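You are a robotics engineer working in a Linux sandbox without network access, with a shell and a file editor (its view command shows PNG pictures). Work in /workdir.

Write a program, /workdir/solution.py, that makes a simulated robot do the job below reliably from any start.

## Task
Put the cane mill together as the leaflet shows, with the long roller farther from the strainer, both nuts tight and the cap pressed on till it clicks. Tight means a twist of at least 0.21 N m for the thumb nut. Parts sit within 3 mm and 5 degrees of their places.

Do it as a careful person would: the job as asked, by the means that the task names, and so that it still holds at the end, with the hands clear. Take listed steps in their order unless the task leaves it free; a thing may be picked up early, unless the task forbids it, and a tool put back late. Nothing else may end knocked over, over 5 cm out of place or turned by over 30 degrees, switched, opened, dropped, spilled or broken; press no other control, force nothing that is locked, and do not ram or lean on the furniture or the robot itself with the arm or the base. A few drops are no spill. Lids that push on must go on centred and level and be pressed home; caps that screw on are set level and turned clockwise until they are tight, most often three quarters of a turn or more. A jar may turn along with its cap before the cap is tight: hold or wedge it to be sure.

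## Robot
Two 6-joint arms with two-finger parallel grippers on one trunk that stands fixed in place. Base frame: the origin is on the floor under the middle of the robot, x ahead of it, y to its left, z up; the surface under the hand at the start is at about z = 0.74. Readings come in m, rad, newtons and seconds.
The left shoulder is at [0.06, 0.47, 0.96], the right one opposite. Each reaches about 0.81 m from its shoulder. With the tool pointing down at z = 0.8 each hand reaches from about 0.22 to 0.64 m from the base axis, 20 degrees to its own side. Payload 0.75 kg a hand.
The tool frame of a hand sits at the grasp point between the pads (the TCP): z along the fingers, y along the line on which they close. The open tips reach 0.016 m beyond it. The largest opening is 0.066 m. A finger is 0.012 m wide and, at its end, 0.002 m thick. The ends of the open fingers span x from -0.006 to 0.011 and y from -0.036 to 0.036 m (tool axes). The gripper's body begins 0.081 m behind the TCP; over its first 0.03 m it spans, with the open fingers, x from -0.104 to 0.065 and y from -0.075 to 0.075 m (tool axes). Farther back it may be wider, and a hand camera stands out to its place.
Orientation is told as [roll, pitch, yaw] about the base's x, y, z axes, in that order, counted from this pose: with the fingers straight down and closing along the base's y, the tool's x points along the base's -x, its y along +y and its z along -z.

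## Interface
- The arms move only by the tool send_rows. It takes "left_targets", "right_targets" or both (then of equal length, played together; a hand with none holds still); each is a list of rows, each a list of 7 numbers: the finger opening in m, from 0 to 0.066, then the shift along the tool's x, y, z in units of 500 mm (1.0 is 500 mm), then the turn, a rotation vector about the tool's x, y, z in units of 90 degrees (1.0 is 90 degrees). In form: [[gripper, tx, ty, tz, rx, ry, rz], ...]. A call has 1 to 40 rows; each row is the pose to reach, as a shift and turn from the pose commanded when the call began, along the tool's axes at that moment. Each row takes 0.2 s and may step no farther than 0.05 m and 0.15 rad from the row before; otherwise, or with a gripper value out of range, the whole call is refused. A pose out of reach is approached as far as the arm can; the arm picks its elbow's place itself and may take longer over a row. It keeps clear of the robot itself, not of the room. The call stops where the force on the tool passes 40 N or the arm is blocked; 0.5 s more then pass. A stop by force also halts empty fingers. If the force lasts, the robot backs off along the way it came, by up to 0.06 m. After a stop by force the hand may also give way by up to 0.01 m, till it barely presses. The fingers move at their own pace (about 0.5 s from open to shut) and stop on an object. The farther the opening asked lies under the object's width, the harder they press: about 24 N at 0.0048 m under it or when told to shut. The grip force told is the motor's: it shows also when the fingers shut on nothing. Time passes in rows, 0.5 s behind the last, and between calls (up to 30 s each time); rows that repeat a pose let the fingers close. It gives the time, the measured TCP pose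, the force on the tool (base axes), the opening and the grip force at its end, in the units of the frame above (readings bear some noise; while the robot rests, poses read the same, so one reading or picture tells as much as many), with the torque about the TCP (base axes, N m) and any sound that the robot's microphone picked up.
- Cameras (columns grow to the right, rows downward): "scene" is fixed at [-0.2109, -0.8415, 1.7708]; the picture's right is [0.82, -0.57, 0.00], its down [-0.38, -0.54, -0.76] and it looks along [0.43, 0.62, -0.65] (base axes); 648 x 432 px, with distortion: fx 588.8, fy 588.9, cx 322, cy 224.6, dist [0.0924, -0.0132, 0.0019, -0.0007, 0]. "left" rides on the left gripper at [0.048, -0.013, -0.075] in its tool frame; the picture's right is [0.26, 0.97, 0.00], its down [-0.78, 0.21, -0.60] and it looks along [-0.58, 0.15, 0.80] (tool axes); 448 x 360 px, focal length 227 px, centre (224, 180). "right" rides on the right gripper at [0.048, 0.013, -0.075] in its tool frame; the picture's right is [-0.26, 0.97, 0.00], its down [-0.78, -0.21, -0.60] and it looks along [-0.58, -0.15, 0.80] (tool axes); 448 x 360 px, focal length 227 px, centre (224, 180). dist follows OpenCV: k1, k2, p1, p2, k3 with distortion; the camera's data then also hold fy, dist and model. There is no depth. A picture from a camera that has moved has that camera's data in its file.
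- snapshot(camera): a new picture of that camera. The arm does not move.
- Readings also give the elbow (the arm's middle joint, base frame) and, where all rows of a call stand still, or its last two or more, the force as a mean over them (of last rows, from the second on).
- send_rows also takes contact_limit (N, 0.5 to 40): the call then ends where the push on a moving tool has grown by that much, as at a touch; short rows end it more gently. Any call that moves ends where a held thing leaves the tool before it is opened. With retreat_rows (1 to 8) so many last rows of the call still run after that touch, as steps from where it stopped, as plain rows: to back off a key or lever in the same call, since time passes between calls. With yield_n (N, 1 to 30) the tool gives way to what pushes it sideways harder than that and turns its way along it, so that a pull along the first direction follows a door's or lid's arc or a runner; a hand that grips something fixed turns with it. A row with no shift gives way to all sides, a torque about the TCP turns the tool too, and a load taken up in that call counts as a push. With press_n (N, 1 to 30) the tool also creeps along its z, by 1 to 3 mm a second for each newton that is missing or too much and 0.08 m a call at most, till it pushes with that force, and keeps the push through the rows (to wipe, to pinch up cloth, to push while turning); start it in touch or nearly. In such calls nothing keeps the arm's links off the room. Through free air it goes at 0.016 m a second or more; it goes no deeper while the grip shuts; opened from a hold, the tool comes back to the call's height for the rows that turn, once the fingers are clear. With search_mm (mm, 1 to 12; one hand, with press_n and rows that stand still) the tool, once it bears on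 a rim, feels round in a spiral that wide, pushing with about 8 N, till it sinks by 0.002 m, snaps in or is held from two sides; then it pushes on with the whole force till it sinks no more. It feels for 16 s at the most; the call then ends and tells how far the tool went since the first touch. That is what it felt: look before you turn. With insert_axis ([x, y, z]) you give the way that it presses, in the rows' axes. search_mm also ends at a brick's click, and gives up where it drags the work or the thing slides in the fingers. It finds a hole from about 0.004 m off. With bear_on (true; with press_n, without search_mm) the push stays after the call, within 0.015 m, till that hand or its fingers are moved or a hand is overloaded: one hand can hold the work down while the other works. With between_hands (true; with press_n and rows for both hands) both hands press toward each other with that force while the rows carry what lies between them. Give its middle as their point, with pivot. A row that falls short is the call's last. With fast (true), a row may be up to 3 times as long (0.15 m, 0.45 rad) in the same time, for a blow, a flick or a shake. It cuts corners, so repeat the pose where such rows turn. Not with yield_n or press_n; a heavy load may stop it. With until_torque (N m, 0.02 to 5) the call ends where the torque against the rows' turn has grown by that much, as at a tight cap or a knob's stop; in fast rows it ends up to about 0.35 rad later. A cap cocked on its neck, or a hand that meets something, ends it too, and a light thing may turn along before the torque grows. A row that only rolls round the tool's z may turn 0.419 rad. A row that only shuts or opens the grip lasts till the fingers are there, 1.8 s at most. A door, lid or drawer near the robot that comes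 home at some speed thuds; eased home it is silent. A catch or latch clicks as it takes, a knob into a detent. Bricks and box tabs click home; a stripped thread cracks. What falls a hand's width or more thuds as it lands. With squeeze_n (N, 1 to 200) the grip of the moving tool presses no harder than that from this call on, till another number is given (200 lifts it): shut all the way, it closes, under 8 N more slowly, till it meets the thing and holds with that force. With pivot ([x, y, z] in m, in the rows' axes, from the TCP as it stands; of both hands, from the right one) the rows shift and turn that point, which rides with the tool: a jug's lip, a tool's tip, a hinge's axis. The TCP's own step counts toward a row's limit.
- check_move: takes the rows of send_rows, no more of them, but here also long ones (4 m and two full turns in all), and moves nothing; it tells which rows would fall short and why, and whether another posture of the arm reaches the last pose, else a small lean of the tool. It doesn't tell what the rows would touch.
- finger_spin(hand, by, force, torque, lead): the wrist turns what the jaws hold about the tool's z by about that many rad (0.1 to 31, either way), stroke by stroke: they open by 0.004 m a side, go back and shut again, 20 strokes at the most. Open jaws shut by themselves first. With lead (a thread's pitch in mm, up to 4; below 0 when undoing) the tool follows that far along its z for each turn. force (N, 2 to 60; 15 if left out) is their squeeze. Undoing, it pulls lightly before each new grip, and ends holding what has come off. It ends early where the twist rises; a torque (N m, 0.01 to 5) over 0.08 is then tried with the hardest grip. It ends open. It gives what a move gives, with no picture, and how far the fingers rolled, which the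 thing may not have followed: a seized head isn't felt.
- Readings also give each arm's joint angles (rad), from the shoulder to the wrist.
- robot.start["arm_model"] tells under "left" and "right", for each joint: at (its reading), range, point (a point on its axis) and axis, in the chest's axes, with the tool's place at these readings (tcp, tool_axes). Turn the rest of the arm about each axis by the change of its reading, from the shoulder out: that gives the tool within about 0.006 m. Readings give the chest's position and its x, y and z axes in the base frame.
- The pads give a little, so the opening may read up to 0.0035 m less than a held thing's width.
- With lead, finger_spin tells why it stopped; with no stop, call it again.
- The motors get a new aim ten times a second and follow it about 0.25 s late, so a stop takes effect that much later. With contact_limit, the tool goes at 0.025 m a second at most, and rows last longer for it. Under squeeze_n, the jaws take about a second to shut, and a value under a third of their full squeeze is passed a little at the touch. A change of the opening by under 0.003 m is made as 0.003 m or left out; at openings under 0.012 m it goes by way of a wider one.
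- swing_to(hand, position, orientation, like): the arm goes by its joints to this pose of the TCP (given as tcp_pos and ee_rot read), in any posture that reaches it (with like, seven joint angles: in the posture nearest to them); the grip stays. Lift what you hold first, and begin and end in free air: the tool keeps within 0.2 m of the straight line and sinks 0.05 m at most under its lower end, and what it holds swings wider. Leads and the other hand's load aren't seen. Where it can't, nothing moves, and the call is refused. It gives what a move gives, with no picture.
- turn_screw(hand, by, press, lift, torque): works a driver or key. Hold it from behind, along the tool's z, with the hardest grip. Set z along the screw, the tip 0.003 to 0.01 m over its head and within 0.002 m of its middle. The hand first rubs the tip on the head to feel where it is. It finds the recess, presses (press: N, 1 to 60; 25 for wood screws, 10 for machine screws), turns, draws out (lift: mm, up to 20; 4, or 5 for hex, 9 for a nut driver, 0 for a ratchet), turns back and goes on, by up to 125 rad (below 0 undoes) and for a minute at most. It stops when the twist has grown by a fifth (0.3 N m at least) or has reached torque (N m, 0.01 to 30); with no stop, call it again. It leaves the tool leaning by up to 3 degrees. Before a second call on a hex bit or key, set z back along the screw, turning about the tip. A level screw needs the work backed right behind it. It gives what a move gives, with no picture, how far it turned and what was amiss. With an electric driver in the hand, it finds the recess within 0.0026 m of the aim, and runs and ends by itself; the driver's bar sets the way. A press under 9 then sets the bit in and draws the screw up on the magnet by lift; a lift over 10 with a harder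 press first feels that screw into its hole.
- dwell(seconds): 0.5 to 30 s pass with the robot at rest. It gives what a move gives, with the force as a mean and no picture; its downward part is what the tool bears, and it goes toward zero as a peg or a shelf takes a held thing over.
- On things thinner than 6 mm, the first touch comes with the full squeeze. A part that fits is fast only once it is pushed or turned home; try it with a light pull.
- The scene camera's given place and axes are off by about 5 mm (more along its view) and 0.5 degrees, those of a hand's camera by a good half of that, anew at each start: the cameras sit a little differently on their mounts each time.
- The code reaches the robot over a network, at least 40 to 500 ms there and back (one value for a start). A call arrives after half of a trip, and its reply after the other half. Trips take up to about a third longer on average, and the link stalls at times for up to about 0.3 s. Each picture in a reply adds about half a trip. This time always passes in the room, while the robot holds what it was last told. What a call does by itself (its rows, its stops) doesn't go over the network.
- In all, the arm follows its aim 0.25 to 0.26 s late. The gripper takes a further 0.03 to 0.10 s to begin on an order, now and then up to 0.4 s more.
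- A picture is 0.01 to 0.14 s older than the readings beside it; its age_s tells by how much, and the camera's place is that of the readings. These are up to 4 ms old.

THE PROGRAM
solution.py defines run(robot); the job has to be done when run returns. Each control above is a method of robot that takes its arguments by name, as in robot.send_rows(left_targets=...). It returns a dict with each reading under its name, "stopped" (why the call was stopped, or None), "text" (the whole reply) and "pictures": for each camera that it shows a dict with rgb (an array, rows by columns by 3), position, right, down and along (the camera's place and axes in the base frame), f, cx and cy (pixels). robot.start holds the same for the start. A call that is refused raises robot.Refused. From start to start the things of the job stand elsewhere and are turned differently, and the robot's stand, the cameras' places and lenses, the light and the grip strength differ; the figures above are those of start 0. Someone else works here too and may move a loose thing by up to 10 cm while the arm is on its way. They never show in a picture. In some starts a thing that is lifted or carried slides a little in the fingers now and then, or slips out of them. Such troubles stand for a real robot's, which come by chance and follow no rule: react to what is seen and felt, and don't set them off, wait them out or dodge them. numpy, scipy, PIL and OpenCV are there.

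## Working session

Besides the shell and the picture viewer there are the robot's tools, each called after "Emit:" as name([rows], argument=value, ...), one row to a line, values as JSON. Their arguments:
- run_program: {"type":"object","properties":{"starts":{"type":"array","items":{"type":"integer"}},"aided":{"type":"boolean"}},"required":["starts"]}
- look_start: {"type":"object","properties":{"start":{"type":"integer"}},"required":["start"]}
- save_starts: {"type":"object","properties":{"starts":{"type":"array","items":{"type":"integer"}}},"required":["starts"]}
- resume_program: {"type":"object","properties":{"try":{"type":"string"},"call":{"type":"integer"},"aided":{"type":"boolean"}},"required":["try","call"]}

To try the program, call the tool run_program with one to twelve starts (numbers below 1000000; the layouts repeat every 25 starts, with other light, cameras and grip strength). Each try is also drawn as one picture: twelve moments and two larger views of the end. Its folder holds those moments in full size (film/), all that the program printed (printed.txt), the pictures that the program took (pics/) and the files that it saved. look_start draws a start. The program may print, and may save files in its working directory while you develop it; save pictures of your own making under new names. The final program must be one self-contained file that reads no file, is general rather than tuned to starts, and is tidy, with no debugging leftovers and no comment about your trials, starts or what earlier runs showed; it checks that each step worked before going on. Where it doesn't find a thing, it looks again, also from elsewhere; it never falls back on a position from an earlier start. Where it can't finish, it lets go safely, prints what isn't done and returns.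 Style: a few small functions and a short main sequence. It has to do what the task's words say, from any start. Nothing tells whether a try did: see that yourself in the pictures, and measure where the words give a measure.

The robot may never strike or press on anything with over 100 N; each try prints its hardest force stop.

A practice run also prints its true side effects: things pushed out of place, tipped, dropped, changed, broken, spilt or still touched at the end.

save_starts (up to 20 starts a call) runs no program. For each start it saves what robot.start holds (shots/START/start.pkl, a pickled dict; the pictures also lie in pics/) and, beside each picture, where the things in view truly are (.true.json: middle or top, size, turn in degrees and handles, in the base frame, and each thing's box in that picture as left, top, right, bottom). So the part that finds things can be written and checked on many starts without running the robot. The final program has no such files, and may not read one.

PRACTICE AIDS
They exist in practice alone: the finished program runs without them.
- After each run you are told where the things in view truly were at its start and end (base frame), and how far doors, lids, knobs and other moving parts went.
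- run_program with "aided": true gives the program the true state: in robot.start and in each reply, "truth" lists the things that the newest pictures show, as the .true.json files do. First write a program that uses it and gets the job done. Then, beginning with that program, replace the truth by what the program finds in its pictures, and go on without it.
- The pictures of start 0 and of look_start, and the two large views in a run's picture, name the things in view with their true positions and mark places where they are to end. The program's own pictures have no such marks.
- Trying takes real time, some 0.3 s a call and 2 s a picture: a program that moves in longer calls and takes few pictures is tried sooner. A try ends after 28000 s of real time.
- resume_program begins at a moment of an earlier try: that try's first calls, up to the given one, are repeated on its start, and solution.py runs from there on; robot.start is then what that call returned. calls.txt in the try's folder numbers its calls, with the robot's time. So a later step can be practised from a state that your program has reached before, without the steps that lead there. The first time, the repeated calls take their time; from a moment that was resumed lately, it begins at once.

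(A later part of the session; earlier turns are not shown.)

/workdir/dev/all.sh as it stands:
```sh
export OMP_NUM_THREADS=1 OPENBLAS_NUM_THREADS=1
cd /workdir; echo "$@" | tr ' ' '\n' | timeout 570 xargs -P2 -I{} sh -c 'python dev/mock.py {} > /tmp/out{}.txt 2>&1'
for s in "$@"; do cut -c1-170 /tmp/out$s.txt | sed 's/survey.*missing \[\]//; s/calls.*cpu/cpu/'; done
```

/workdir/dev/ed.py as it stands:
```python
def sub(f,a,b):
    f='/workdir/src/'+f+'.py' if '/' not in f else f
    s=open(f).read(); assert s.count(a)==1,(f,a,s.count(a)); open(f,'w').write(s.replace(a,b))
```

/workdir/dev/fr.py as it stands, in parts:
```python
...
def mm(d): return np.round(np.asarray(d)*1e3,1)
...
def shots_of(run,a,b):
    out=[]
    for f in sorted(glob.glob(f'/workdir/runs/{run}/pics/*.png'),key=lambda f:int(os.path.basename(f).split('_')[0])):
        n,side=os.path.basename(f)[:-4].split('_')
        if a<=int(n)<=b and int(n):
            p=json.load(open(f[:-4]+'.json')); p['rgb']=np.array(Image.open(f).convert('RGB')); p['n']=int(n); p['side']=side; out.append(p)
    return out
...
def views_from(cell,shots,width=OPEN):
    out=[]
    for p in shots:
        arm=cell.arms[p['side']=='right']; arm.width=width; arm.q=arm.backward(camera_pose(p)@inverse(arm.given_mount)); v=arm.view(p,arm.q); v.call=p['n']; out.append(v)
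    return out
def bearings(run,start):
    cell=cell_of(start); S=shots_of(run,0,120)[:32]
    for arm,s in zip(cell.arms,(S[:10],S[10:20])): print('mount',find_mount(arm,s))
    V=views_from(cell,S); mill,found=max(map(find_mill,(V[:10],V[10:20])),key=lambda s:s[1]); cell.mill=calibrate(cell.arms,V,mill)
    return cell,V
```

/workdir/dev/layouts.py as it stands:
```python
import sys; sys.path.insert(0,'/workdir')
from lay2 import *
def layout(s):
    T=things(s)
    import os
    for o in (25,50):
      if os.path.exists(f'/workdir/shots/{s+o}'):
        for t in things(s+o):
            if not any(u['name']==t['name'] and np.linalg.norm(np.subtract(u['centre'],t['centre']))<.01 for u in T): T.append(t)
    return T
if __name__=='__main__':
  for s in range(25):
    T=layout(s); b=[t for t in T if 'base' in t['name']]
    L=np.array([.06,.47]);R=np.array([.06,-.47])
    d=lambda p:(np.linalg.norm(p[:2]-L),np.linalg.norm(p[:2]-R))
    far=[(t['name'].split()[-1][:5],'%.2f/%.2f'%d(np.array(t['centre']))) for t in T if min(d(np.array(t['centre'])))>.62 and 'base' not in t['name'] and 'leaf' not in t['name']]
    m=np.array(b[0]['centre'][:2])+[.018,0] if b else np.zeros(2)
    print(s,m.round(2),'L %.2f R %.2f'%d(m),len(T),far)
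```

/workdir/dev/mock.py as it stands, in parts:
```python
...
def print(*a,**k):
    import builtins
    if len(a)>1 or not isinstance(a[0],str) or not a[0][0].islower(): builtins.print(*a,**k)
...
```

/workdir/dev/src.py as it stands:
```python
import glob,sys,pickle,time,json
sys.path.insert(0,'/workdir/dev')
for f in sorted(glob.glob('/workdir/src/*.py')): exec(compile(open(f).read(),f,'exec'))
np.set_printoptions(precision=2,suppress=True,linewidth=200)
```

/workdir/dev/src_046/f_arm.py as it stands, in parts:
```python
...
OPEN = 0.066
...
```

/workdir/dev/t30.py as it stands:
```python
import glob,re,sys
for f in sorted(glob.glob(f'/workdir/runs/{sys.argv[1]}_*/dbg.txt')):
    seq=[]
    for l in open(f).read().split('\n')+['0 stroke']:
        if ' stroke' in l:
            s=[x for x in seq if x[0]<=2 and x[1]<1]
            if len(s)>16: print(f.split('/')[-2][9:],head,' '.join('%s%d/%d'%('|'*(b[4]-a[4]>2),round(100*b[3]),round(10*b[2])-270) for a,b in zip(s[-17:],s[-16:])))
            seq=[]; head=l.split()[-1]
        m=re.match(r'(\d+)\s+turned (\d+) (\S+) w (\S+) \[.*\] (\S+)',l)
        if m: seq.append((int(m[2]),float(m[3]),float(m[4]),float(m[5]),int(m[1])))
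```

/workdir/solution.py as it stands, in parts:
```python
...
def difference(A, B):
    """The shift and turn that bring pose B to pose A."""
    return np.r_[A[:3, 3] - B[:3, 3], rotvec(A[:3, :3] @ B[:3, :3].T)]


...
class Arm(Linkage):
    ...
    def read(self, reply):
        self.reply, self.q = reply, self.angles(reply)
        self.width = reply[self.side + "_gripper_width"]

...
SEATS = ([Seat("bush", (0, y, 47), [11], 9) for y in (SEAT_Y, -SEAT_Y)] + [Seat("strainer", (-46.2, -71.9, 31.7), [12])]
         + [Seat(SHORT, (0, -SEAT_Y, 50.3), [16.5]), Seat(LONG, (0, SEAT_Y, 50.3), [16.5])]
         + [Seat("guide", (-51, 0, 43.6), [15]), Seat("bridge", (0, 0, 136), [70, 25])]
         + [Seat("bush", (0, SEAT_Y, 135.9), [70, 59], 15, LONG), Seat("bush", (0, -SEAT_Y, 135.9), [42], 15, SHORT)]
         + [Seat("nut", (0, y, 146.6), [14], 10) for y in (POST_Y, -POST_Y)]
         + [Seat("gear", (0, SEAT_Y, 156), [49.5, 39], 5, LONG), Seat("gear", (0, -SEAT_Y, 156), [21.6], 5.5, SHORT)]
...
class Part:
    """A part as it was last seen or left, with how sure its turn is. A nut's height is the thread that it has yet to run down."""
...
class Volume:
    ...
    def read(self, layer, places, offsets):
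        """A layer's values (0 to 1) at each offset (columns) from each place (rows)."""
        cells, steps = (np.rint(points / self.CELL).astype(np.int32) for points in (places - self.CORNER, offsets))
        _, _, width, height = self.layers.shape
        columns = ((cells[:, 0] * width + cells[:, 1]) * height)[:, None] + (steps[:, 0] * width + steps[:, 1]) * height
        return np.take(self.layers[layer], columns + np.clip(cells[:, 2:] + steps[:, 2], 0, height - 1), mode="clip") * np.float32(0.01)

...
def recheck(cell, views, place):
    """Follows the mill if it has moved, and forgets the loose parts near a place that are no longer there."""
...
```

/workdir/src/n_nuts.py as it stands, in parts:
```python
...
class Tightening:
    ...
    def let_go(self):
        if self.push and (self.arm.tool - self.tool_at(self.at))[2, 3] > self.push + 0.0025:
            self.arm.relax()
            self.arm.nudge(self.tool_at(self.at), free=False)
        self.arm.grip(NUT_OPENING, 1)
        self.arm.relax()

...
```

```bash
cd /workdir && cat src/o_main.py src/m_steps.py | grep -v '# dbg'
```

```text
# ---------------------------------------------------------------- the job

MOST_ACTIONS, MOST_SETBACKS = 20, 7
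DRAG, POST_GRIP = 0.034, Grip((0, 0, 58), 17.8, (35, 41, 47, 53), range(0, 360, 15), depth=8)


def dragged(mill, post, shift):
    """Where the mill slides and turns to when one of its posts is pulled along."""
    lever = mill[:3, :3] @ post[:3, 3]
    return moved(mill, 0.6 * shift, 0.4 * np.cross(lever, shift) / (lever @ lever))


def draw_nearer(cell):
    """Pulls the bare mill by a post a little toward the shoulder on whose side there is more room."""
    terrain, neighbours, choices = cell.terrain(), Terrain(cell.fixtures + [part.shape for part in cell.parts]), []
    for arm in cell.arms:
        post = pose([0, np.sign(arm.shoulder[1]) * POST_Y * MM, 0])
        way, tools = -arm.outward(cell.mill @ post), post @ POST_GRIP.tools
        room = neighbours.gaps(apply(dragged(cell.mill, post, DRAG * way), edge_points(loft(TRAY, [(1, 15), (1, 20)]), 30))).min()
        scores = merits(arm, terrain, cell.mill @ tools, 0.04, 0.06, 0.6) - 0.5 * (cell.mill @ tools)[:, :3, 2] @ way
        choices.append((scores.max() + 60 * min(room, 0.015), arm, tools[scores.argmax()], post, way))
    _, arm, tool, post, way = max(choices, key=lambda choice: choice[0])
    cell.use(arm)
    cell.travel(arm, raised(cell.mill @ tool, 0.06), terrain)
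    grasp = cell.sight_mill(arm.look(), cell.mill) @ tool
    arm.glide(raised(grasp, 0.012), 0.04)
    arm.nudge(grasp)
    arm.grip(0, 4)
    start, pull, done = arm.tool, 0.0, 0.0
    while DRAG - done > 0.004 and pull < done + 0.035 and arm.width > 0.014:
        pull += min(DRAG - done, 0.008)
        arm.glide(moved(start, pull * way), step=0.002, free=False)
        done = (apply(arm.tool, PAD) - apply(start, PAD)) @ way
    cell.mill = dragged(cell.mill, post, done * way)
    arm.relax()
    arm.grip(0.04)
    arm.follow(arm.column(arm.q)[1:4])
    look_about(cell, cell.mill[:3, 3])


def rehearse(cell, plan):
    """Where the hand sees the mill before it takes a part that will hide the seat."""
    if plan.part.kind != "bridge" and not (plan.part.kind in KEYED and cell.setbacks >= 1):
        return cell.mill
    cell.travel(plan.arm, raised(plan.goal @ plan.tool, plan.seat.gates[0] + 0.01 * (plan.part.kind in KEYED)), cell.terrain())
    seen = cell.sight_mill(view := plan.arm.look(), cell.mill)
    cell.sight_shafts(view, seen)
    return seen


def carry(cell, plan):
    """Takes a part to its seat, or to a spot on the way there."""
    cell.use(plan.arm)
    seen = rehearse(cell, plan) if plan.seat else None
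    hold = take(cell, plan)
    if hold and plan.seat:
        Insertion(hold, plan.seat, seen).run()
    elif hold:
        hold.put_down(turns_of(plan.part.kind, plan.goal))


def secure(cell, part):
    if part.kind == "nut":
        Tightening(cell, part).run()
    elif part.kind in ("bush", "crank", "cap"):
        press_home(cell, part)
    else:
        check_seated(cell, part)


def free_hand(cell):
    """Puts down what is still in the fingers, or forgets what has left them."""
    arm = cell.busy
    if cell.hold and cell.hold.firm and cell.hold.fumbles < 2:
        arm.wanted, cell.hold.meant, cell.hold.fumbles = arm.q, arm.tool, cell.hold.fumbles + 1
        cell.hold.put_down()
    elif cell.hold:
        cell.lose(cell.hold.part)
        arm.burden, cell.hold = 0.0, None
    if arm.opening == 0:
        arm.grip(min(arm.width + 0.01, OPEN))
    arm.relax()


def recover(cell, seat):
    """Looks where things went wrong. A part that has fallen into its seat counts as put there."""
    place = cell.busy.tool[:3, 3]
    free_hand(cell)
    look_about(cell, place, None if cell.occupant(seat) else seat)
    for part in [] if cell.occupant(seat) else cell.loose(seat.kind):
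        T = min(cell.goals(seat), key=lambda goal: np.linalg.norm(difference(goal, part.pose)))
        gap = difference(part.pose, T)
        if np.linalg.norm(gap[:2]) < 0.004 and gap[2] < (0.016 if seat.kind in (*PRESSES, "nut") else 0.003) and np.linalg.norm(gap[3:5]) < 0.25:
            part.pose, part.seat = T, seat


def advance(cell, seat):
    """Does the next thing toward filling a seat. Tells when it is done."""
    if cell.area is None:
        survey(cell)
    elif part := cell.occupant(seat):
        secure(cell, part)
        return True
    elif seat is SEATS[0] and cell.setbacks < 3 and np.linalg.norm(cell.mill[:3, 3] - cell.first_place) < 0.022 and too_far(cell):
        cell.setbacks += 0.75
        draw_nearer(cell)
    elif cell.loose(seat.kind):
        carry(cell, plan_ahead(cell, seat) or choose(cell, seat))
    else:
        identify(cell, sum((look_round(cell, arm) for arm in cell.arms), []), seat)
        if not cell.loose(seat.kind):
            raise Setback(f"the {seat.kind} is nowhere to be seen")
    return False


def fill(cell, seat):
    """Tells whether the seat got filled."""
    cell.setbacks, troubled = 0, False
    for _ in range(MOST_ACTIONS):
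        try:
            if troubled and cell.area is not None:
                recover(cell, seat)
            troubled = False
            if advance(cell, seat):
                return True
        except Exception as trouble:
            print(f"{seat.kind}: {trouble}")
            cell.setbacks, troubled = cell.setbacks + 1, True
            if cell.setbacks > MOST_SETBACKS:
                break
    return False


def withdraw(cell):
    for _ in range(4):
        try:
            free_hand(cell)
            return cell.park(cell.busy)
        except Exception as trouble:
            print(f"withdrawing: {trouble}")


def run(robot):
    cell, left = Cell(robot), list(SEATS)
    while left and fill(cell, left[0]):
        left.pop(0)
    withdraw(cell)
    print("Not done: " + ", ".join(seat.kind for seat in left) if left else "The mill is put together.")


# ---------------------------------------------------------------- putting parts in their seats

# Shifts to try where a part catches, with a turn in units of what each kind can bear.
PROBES = np.c_[np.r_[[[0, 0]] * 2, 1.3 * polygon(5)[[0, 2, 4, 1, 3]], 2.6 * polygon(7, 0.4)[[0, 3, 6, 2, 5, 1, 4]]] * MM,
               [0, 0, 1, -1, 0, 2, -2, 0, 1, -1, 0, 1, -1, 0]]
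PROBE_TURNS = {"bridge": 0.005, "guide": 0.015, "gear": 0.06, "crank": 0.06}
# What is pressed home: the height of its top, the fingers' opening and their sways (mm), and the forces to try (N).
PRESSES = {"bush": (19, 21, (9, -2, 6), (13, 14, 16, 18)), "crank": (15.7, 19, (5, -2, 3), (12, 14, 16, 18)),
           "gear": (21.8, 19, (5, -2, 3), (8, 10, 12)), "cap": (16.5, 3, (), (13, 16, 19, 22, 25))}


class Insertion:
    """Brings a held part into its seat, by where the hand's camera sees the mill."""

    def __init__(self, hold, seat, seen):
        self.hold, self.cell, self.seat, self.seen = hold, hold.cell, seat, seen
        if not hold.choose_goal(self.cell.goals(seat), seat):
            raise Setback(f"the {seat.kind} cannot be set in as it is held")
        self.place, self.probes = inverse(self.cell.mill) @ hold.goal, PROBES * [1, 1, PROBE_TURNS.get(seat.kind, 0)]
        hold.goal = self.seen @ self.place

    def look(self):
        hold = self.hold
        view = hold.look()
        cover = hold.shape.at(hold.arm.tool)
        self.seen = self.cell.sight_mill(view, self.seen, cover, 0.05 if self.seat.kind == "bridge" else 1)
        if self.seat.kind in ROLLERS:  # it hides its own seat, so the picture is trusted only in part
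            self.seen = moved(self.seen, *0.4 * difference(self.cell.mill, self.seen).reshape(2, 3))
        hold.goal = self.seen @ self.place
        if self.seat.shaft:
            shaft = self.cell.sight_turn(view, self.cell.seated(self.seat.shaft)[0], self.seen, cover)
            self.place = self.place @ pose(yaw=wrap(yaw_of(inverse(hold.goal) @ shaft), np.pi / 2) * (self.seat.kind in KEYED))
            hold.goal = self.seen @ self.place
            hold.goal[:2, 3] = apply(shaft, [0, 0, 0.13])[:2]

    def approach(self):
        hold, gate = self.hold, self.seat.gates[0]
        hold.hover(gate + 0.012)
        self.look()
        if hold.error[2] > gate + 0.035:
            hold.step(hold.error[2] - 0.008)
        hold.step(min(hold.error[2] - 0.002, gate + 0.009))
        self.look()

    def thread(self, gate):
        """Gets the part past a height at which it may catch. Gives the probe that did it."""
        hold, depth, rim = self.hold, max(gate - 0.003, self.seat.drop), gate
        for count, probe in enumerate(self.probes):
            if count:
                hold.arm.wanted, rim = hold.arm.q, np.clip(hold.error[2], gate, gate + 0.006)
                hold.step(rim + 0.004, probe)
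                self.look()
            hold.centre(rim + 0.002, probe, 4 if gate == self.seat.gates[0] else 3)
            if np.linalg.norm(hold.error[:2]) > 0.012 or np.linalg.norm(hold.error[3:5]) > 0.25:
                break
            if hold.sink(depth, probe) and hold.look() and hold.error[2] < depth + 0.0015:
                return probe
        hold.step(self.seat.rise)
        raise Setback(f"the {self.seat.kind} does not go in")

    def mesh(self, other):
        """Turns the held gear, and its roller with it, till its teeth stand over the other gear's gaps."""
        hold, roller = self.hold, self.cell.seated(self.seat.shaft)[0]
        hold.sink(0.016)
        self.cell.sight_turn(hold.look(), other, self.seen, hold.shape.at(hold.arm.tool))
        turn = wrap(np.pi / 12 - yaw_of(inverse(self.cell.mill) @ other.pose) - yaw_of(self.place), np.pi / 6)
        self.place, roller.pose = self.place @ pose(yaw=turn), roller.pose @ pose(yaw=turn)
        hold.arm.relax()
        for share in (0.5, 1):
            hold.step(0.013, share * (turn + np.clip(turn, -0.05, 0.05)) * UP)
        hold.goal = hold.goal @ pose(yaw=turn)

    def lower(self, probe):
        """Takes the part down the rest of the way."""
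        hold, drop = self.hold, self.seat.drop
        for height in np.linspace(hold.error[2], drop, 1 + int(np.ceil(max(hold.error[2] - drop, 0) / 0.009)))[1:]:
            if not any(hold.sink(height, probe + extra) or hold.error[2] < drop + 0.0015 for extra in self.probes[1:8]):
                hold.step(self.seat.rise)
                raise Setback(f"the {self.seat.kind} does not go down")
        if self.seat.kind == "crank" and hold.look() and hold.error[2] > drop + 0.005:
            hold.step(self.seat.rise)
            raise Setback("the crank has swung in the fingers")

    def run(self):
        hold, seat = self.hold, self.seat
        self.approach()
        probe = [self.thread(gate) for gate in seat.gates][-1] * [1, 1, 0]
        for other in self.cell.seated("gear") if seat.kind == "gear" else ():
            self.mesh(other)
        self.lower(probe)
        if seat.kind in ROLLERS:
            hold.step(-0.004, hold.error[:3] * [1, 1, 0], free=False)
        if seat.kind == "cap":
            for arm in self.cell.arms:
                arm.clicked = False
            hold.arm.lean(8, hold.pose[:3, 3])
        hold.part.pose, hold.part.seat = self.cell.mill @ self.place, seat
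        hold.release()


def inspect(cell, arm, part):
    """A seated part's place and its pose, as the hand's camera sees them. A part that is not there is forgotten."""
    view = arm.look()
    seen = cell.sight_mill(view, cell.mill, part.shape, without=part)
    place, others = seen @ inverse(cell.mill) @ part.pose, cell.assembly(part).at(seen)
    guesses = [raised(T, height) for height in (0, 0.006, 0.012) for T in lookalikes(part.kind, place, part.tumbled)]
    T, found, _ = max((fit(SHAPES[part.kind], guess, [view], [0.0007, 0.0007, 0.003, 0.03, 0.03, 0.1], others, search=4) for guess in guesses),
                      key=lambda result: result[1])
    if found < 0.38:
        cell.lose(part)
        raise Setback(f"the {part.kind} is not in its seat")
    if T[2, 2] < 0:
        part.pose, part.seat = part.pose @ inverse(place) @ T, None
        raise Setback(f"the {part.kind} is upside down")
    if part.kind not in ("bridge", "guide"):
        part.pose = part.pose @ pose(yaw=yaw_of(inverse(place) @ T))
    cell.sight_shafts(view, seen)
    return place, T


def lowest_corner(axes):
    """The point of the fingertips that meets a level face first."""
    weights = np.exp(-(TIP_CORNERS - TIP_CORNERS.mean(0)) @ axes[2] / 0.001)
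    return weights @ TIP_CORNERS / weights.sum()


def stand_over(cell, part):
    """Brings a hand over a seated part, from where its fingertips can come down on the part's top. Gives that arm."""
    top, opening, *_ = PRESSES.get(part.kind, (edge_points(SHAPES[part.kind])[:, 2].max() / MM, 30))
    heading, tilt = (angles.ravel() for angles in np.meshgrid(np.arange(HEADINGS) * 2 * np.pi / HEADINGS, np.radians([20, 28, 33, 38, 43, 48])))
    tools = np.array([pose(apply(part.pose, top * MM * UP) - axes @ lowest_corner(axes), axes) for axes in aimed(heading, tilt)])
    terrain, choices = cell.terrain(part, [HANDLE.at(part.pose)] * (part.kind == "crank")), []
    for arm in cell.arms:
        q = np.nan_to_num(arm.backward(tools))
        scores = np.minimum(merits(arm, terrain, tools, opening * MM + 0.004, 0.035), 0.5) - 0.8 * np.abs(tilt - 0.5) - 0.1 * np.abs(q[:, 3])
        scores += 0.2 * (arm is cell.busy) - 0.03 * np.abs(q - arm.q).sum(1) + cell.whim() * cell.dice.random(len(q))
        choices.append((scores.max(), arm, tools[scores.argmax()]))
    _, arm, T = max(choices, key=lambda choice: choice[0])
    cell.use(arm)
    cell.travel(arm, moved(raised(T, 0.035), -0.004 * arm.outward(T)), cell.terrain())
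    return arm


def press(arm, T, kind, force):
    """Sets the fingertips down on a part in this pose, toward its high side, leans on it and rises again."""
    (top, opening, sways, _), axes = PRESSES[kind], arm.tool[:3, :3]
    ahead = unit(np.cross(axes[:, 1], UP))
    ahead *= np.sign(ahead @ arm.outward(T))
    point, tip = apply(T, top * MM * UP) + ahead * np.clip(-0.08 * T[:3, 2] @ ahead, -0.005, 0.005) * bool(sways), lowest_corner(axes)
    tool = pose(point - axes @ tip, axes)
    arm.glide(raised(tool, 0.012), max(opening * MM, 0.034 * bool(sways)))
    arm.nudge(raised(tool, 0.006), tip, opening=opening * MM)
    arm.nudge(raised(tool, 0.002), tip)
    arm.nudge(raised(tool, -0.002), tip)
    arm.lean(force, tip, [ahead * sway * MM for sway in sways])
    arm.glide(raised(arm.tool, 0.01))
    arm.glide(raised(tool, 0.035), OPEN)


def press_home(cell, part):
    """Presses a part till it is down, or the cap till it clicks, a little harder each time."""
    arm, droop = stand_over(cell, part), 0.06 * (part.kind == "crank")
    leeway = 0.0014 + 0.0004 * bool(part.seat.shaft) + 0.012 * droop
    for count, force in enumerate(PRESSES[part.kind][3] + (0,)):
        place, T = inspect(cell, arm, part)
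        flat = count and (T - place)[2, 3] < leeway + 0.00035 * count and tilt_of(inverse(place) @ T) < 0.026 + 0.007 * count + droop
        if any(hand.clicked for hand in cell.arms) if part.kind == "cap" else flat:
            return
        if force:
            press(arm, T, part.kind, force)
    raise Setback(f"the {part.kind} does not go home")


def check_seated(cell, part):
    """Makes sure that a part has come down in its seat; if not, it counts as loose again."""
    arm = cell.busy if cell.setbacks == 0 else stand_over(cell, part)
    for _ in range(2):
        place, T = inspect(cell, arm, part)
        if (T - place)[2, 3] < 0.003:
            return
        arm = stand_over(cell, part)
    if part.kind in PRESSES and (T - place)[2, 3] < 0.008 and cell.setbacks < 2:
        return press_home(cell, part)
    part.pose, part.seat = part.pose @ inverse(place) @ T, None
    raise Setback(f"the {part.kind} sits too high")
```

```bash
cd /workdir && for r in 042 043 044 045; do python dev/t30.py $r | cut -c1-200; done | head -80
```

```text
100 0 6/28 3/28 14/28 33/28 29/30 11/28 4/18 15/9 19/7 34/9 35/11 26/9 13/-5 25/-16 33/-22 43/-24
110 0 3/8 9/8 5/8 6/8 4/8 9/8 5/8 0/8 6/8 5/8 8/8 7/8 7/8 21/8 36/8 45/8
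121 0 2/5 3/5 5/5 4/5 5/5 2/5 7/5 3/5 3/5 3/5 5/5 8/5 4/5 15/5 38/5 45/5
122 0 7/7 6/7 6/7 4/7 7/7 22/7 31/9 33/12 29/16 3/-11 9/-29 20/-39 30/147 |34/8 42/8 49/9
123 0 7/8 2/8 4/8 5/8 8/8 7/8 6/8 7/8 6/8 7/8 4/8 4/8 10/7 32/7 39/7 48/7
124 45 24/24 30/30 21/27 21/22 8/16 36/8 41/16 10/22 35/27 25/30 |28/30 22/27 16/19 28/11 29/11 44/16
104 0 3/24 12/24 5/24 7/24 5/24 5/24 4/24 19/24 41/24 42/27 30/27 5/17 16/10 26/6 35/6 45/6
118 45 22/28 13/25 8/17 28/9 19/7 17/9 24/9 22/19 24/25 30/28 22/28 12/26 10/19 4/11 33/9 52/19
119 45 10/25 0/25 8/21 9/21 12/21 19/9 33/9 25/6 |28/21 32/25 34/28 27/28 16/25 7/18 29/9 43/9
130 15 5/27 8/27 3/27 7/27 0/27 4/27 3/27 3/27 18/27 27/27 23/27 17/24 1/16 20/7 38/7 48/7
134 15 11/27 8/27 6/27 6/27 3/27 6/27 5/27 5/27 19/27 23/30 5/24 22/7 |26/27 1/16 41/7 50/7
144 30 10/21 |11/29 10/29 15/29 10/29 3/29 7/29 6/29 12/29 30/29 24/28 16/21 16/11 36/7 38/7 45/9
149 45 12/7 11/7 3/7 -3/7 12/7 17/7 16/7 14/7 16/7 11/7 |31/7 29/7 30/7 40/7 29/7 50/9
151 45 8/29 5/29 7/29 13/29 9/29 14/29 30/29 26/26 23/21 15/11 26/8 |20/26 20/21 41/8 38/8 43/8
157 22 5/29 7/29 6/29 1/29 6/29 12/29 20/29 26/29 8/16 42/5 |27/29 18/22 3/16 19/5 42/5 52/9
158 0 3/28 3/28 6/28 3/28 5/28 1/28 1/28 5/28 19/28 31/28 22/28 20/24 3/13 17/9 40/9 |43/11
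160 15 7/6 8/6 |7/26 7/26 4/26 7/26 6/26 5/26 6/26 19/26 40/26 37/28 22/26 -3/16 13/8 44/6
164 22 0/29 5/29 3/29 5/29 24/29 28/29 9/26 8/20 13/11 34/8 |23/29 16/26 2/17 19/8 34/8 50/8
165 22 8/9 6/9 8/9 6/9 -2/9 3/9 3/9 7/9 7/9 26/9 37/7 |12/19 22/9 35/7 30/7 56/7
171 45 |11/8 11/8 13/8 5/7 5/7 -2/7 9/7 15/7 12/7 20/7 27/7 27/7 22/7 |28/5 36/7 53/8
171 0 7/7 5/7 6/5 4/5 5/5 6/5 5/5 9/5 3/5 6/5 4/5 3/5 9/5 30/5 40/7 46/7
```

```bash
cd /workdir && python - <<'E'
import sys; sys.path.insert(0,'dev')
from ed import sub
sub('n_nuts','''        """A nut that is down and stands still spreads the fingers, as its lobes pass between the pads."""
        spread = self.arm.width > self.narrowest + 0.001 and self.nut.height < 0.0005
        self.slips, self.narrowest = self.slips + spread, self.arm.width if spread else min(self.narrowest, self.arm.width)
''','''        """A nut that is down and stands still spreads the fingers as its lobes pass, or works its way out from between the pads."""
        width = self.arm.width
        spread, escaping = width > self.narrowest + 0.001 and self.nut.height < 0.0005, width < 0.0267 <= self.narrowest < OPEN
        self.slips, self.narrowest = self.slips + spread, width if spread else min(self.narrowest, width)
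        if escaping:
            self.let_go()
''')
E
cat build.py; grep -n "class\|def \|width" dev/mock.py | head -60
```

```text
import sys,glob
args=[a for a in sys.argv[1:] if a!='--final']
text=''.join(open(f).read() for f in sorted(glob.glob('/workdir/src/*.py')))
if '--final' in sys.argv: text=''.join(l for l in text.splitlines(True) if not l.rstrip().endswith('# dbg'))
for n in args: text+='\n\n'+open(f'/workdir/dev/{n}.py').read()
compile(text,'solution.py','exec')
open('/workdir/solution.py','w').write(text)
4:np.set_printoptions(precision=1,suppress=True,linewidth=200)
6:def P(*a): LOG.append(' '.join(map(str,a)))
7:def mm(d): return np.round(np.asarray(d) * 1e3, 1)
8:def note(*a): pass
9:def truth(*a): pass
10:def extra(r): return ''
11:class Mock:
12:    class Refused(Exception): pass
13:    def __init__(s,start):
14:        s.start=start; s.state={k:v for k,v in start.items() if k not in('pictures','arm_model')}; s.cmd={}; s.q={}; s.t=0; s.calls=0; s.pics=0; s.width=.03; s.low=(1,'')
15:    def bind(s,cell):
18:    def send_rows(s,**k):
35:            balls=gripper_balls(a.width) if s.load is None else np.r_[gripper_balls(a.width),load_balls(s.load)]
42:            side+'_gripper_width':rows[-1,0] if rows[-1,0]>0 else s.width,side+'_wrist_torque':[0,0,.5 if nut else .1],'stopped':None,'text':'','heard':'snap' if s.pressing else None,'time_s':round(s.t)})
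44:    def snapshot(s,camera):
48:def fit(shape,guess,views,doubt,*a,**k): return guess,.8,300
49:def lookalikes(kind,T,tumbled=False): return [T]
50:def find_mount(arm,p): arm.mount=arm.given_mount.copy()
52:def carry(cell,plan): R.width=plan.grip.width; _carry(cell,plan)
54:def draw_nearer(cell): R.width=.017; _draw(cell)
55:def secure(cell,part): R.width=.03; _secure(cell,part)
56:def travel(self,arm,T,terrain,load=None,**k):
62:def inspect(cell,arm,part):
66:def press(*a): R.pressing=True; _press(*a); R.pressing=False
67:def identify(cell,views,seat=None,around=None):
69:def world(cell,s):
78:def print(*a,**k):
81:def start(s):
```

```bash
cd /workdir && python build.py rec world aid x23 && (time sh dev/all.sh 4 7) 2>&1 | tail -12; cat dev/t27.py | head -40
```

```text
## 4  sim 1753 cpu 54 MB 260
   ===== gear right RELAY score 0.37 w 26.0 from [629.9  -8.7 739.9] tilts [52, 52] t 183
   !! close 3.7 4 8 @gear right seat scor
## 7  sim 1740 cpu 50 MB 259

real	0m59.128s
user	1m44.077s
sys	0m1.415s
exec(open('/workdir/dev/fr.py').read())
cell,V=bearings('046_start207',207)
for s in SEATS[:11]:
    p=Part(s.kind,cell.mill@s.place); p.seat=s; cell.parts.append(p)
V=views_from(cell,shots_of('046_start207',714,722)); print([v.call for v in V])
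assembly, doubt = cell.assembly(), [0.004, 0.004, 0.001, 0.002, 0.002, 0.02]
B=best_views(V, cell.mill, 3); print([v.call for v in B])
for d,s in ((doubt,8),([.01,.01,.001,.002,.002,.06],20)):
    T,f,c=fit(assembly,cell.mill,B,d,search=s); print(mm(difference(T,cell.mill)),f,c)
T,f=find_mill(V); print('find',mm(difference(T,cell.mill)),f)
for yaw in (-.1,0,.1):
    T,f,c=fit(assembly,moved(cell.mill,turn=yaw*UP),B,[.01,.01,.001,.002,.002,.04],search=15,reaches=(8,6,4,2)); print(yaw,mm(difference(T,cell.mill)),f,c)
pickle.dump((cell.mill,[(a.mount,a.errors) for a in cell.arms]),open('/tmp/c207.pkl','wb'))
```

```bash
cd /workdir && sed -n 95,152p src/l_survey.py
```

```text
                volume.explain(SHAPES[kind].at(T), PAINT.get(kind, "steel"))
            if fallen and 0.3 < found < 0.6:
                middle = edge_points(SHAPES[kind].at(T)).mean(0)
                closer = unexplained(cell, best_views(views, T, 3) + look_closely(cell, nearest_arms(cell, middle)[0], middle, STEEP_VIEWS))
                T, found, before = *find(closer, kind, True, middle, 0.06), found
                found = max(found, before * (np.linalg.norm(edge_points(SHAPES[kind].at(T)).mean(0) - middle) < 0.008))
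                P('  closer', 'f %.2f' % found, mm(T[:3, 3]), round(np.degrees(tilt_of(T))))  # dbg
            if found > least - max(FAINTNESS.get(kind, 0), min(0.03 * cell.setbacks, 0.09)) * fallen:
                cell.parts.append(Part(kind, T, fallen or kind in cell.tumbled))
    if not cell.rollers_told and len(both := cell.loose(LONG) + cell.loose(SHORT)) == 2:
        long = longest([part.pose for part in both], views, BASE.at(cell.mill))
        both[long].kind, both[1 - long].kind, cell.rollers_told = LONG, SHORT, True


def survey(cell):
    views = find_bearings(cell)
    cell.first_place = cell.mill[:3, 3]
    identify(cell, views)
    if cell.missing():
        identify(cell, sum((look_round(cell, arm) for arm in cell.arms), views[-12:]))
    places = np.array([part.pose[:2, 3] for part in cell.parts] + [cell.mill[:2, 3]])
    cell.area = np.maximum(places.min(0), [0.25, -0.5]), np.minimum(places.max(0), [0.67, 0.5])


def recheck(cell, views, place):
    """Follows the mill if it has moved, and forgets the loose parts near a place that are no longer there."""
    assembly, doubt = cell.assembly(), [0.004, 0.004, 0.001, 0.002, 0.002, 0.02]
    T, found, count = fit(assembly, cell.mill, best_views(views, cell.mill, 3), doubt, search=8)
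    if count > 200 and found < 0.5:
        guesses = [moved(cell.mill, turn=yaw * UP) for yaw in np.arange(-0.24, 0.25, 0.06)] + [find_mill(views)[0]]
        anew = max((fit(assembly, guess, best_views(views, guess, 3), [0.012, 0.012, 0.001, 0.002, 0.002, 0.04], search=22, reaches=(8, 6, 4, 2))
                    for guess in guesses), key=lambda result: result[1])
        T, found, count = anew if anew[1] > found + 0.05 else (T, found, count)
    P(' recheck mill', mm(difference(T, cell.mill)), 'f %.2f' % found, count)  # dbg
    if count > 400 and found > 0.4 and np.linalg.norm(difference(T, cell.mill) / np.repeat([0.003, 0.02], 3)) > 1:
        change = pose([*T[:2, 3], TABLE_Z], yaw=yaw_of(T)) @ inverse(cell.mill)
        cell.mill = change @ cell.mill
        for part in cell.parts:
            part.pose = change @ part.pose if part.seat else part.pose
    for part in [part for part in cell.parts if not part.seat and np.linalg.norm((part.pose[:3, 3] - place)[:2]) < 0.12]:
        others = sum(cell.shapes(part), Shape())
        _, found, count = fit(SHAPES[part.kind], part.pose, best_views(views, part.pose, 3, others), [0.003] * 3 + [0.02] * 3, others, search=4)
        if count > 60 and found < 0.35:
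            P(' gone', part.kind, found)  # dbg
            cell.parts.remove(part)


def look_about(cell, place, seat=None):
    """Brings what is known up to date near a place."""
    views, place = [], np.r_[place[:2], min(cell.terrain().heights(place[None])[0], TABLE_Z + 0.08)]
    for arm in nearest_arms(cell, place):
        views += look_closely(cell, arm, place, STEEP_VIEWS)
        if len(views) > 2:
            recheck(cell, views, place)
            if cell.missing():
                identify(cell, views, seat, place)
            if not cell.missing():
                return
```

```bash
cd /workdir && cat > dev/t31.py <<'E'
exec(open('/workdir/dev/fr.py').read())
cell,V=bearings('046_start207',207)
for s in SEATS[:11]:
    p=Part(s.kind,cell.mill@s.place); p.seat=s; cell.parts.append(p)
V=views_from(cell,shots_of('046_start207',714,722))
before=cell.mill.copy()
import time; t=time.time()
recheck(cell,V,cell.mill[:3,3]); print(mm(difference(cell.mill,before)), time.time()-t)
E
timeout 550 python dev/t31.py 2>&1 | tail -5; python build.py --final && grep -n "dbg\|P(\|mm(" solution.py | head; python -m pyflakes solution.py 2>&1 | head; wc -l solution.py; cp -r src dev/src_047; cp solution.py dev/final_047.py
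```

```text
calib 27 rms [1.5 1.6] [474.2 -45.4]
calib 27 rms [1.5 1.5] [474.3 -45.2]
calib 27 rms [1.4 1.5] [474.3 -45.3]
 recheck mill [10.5 -4.2 -2.  -0.9  5.5 95.5] f 0.60 3279
[10.5 -4.2  0.   0.   0.  95.5] 4.302806377410889
python3.13: No module named pyflakes
2345 solution.py
```

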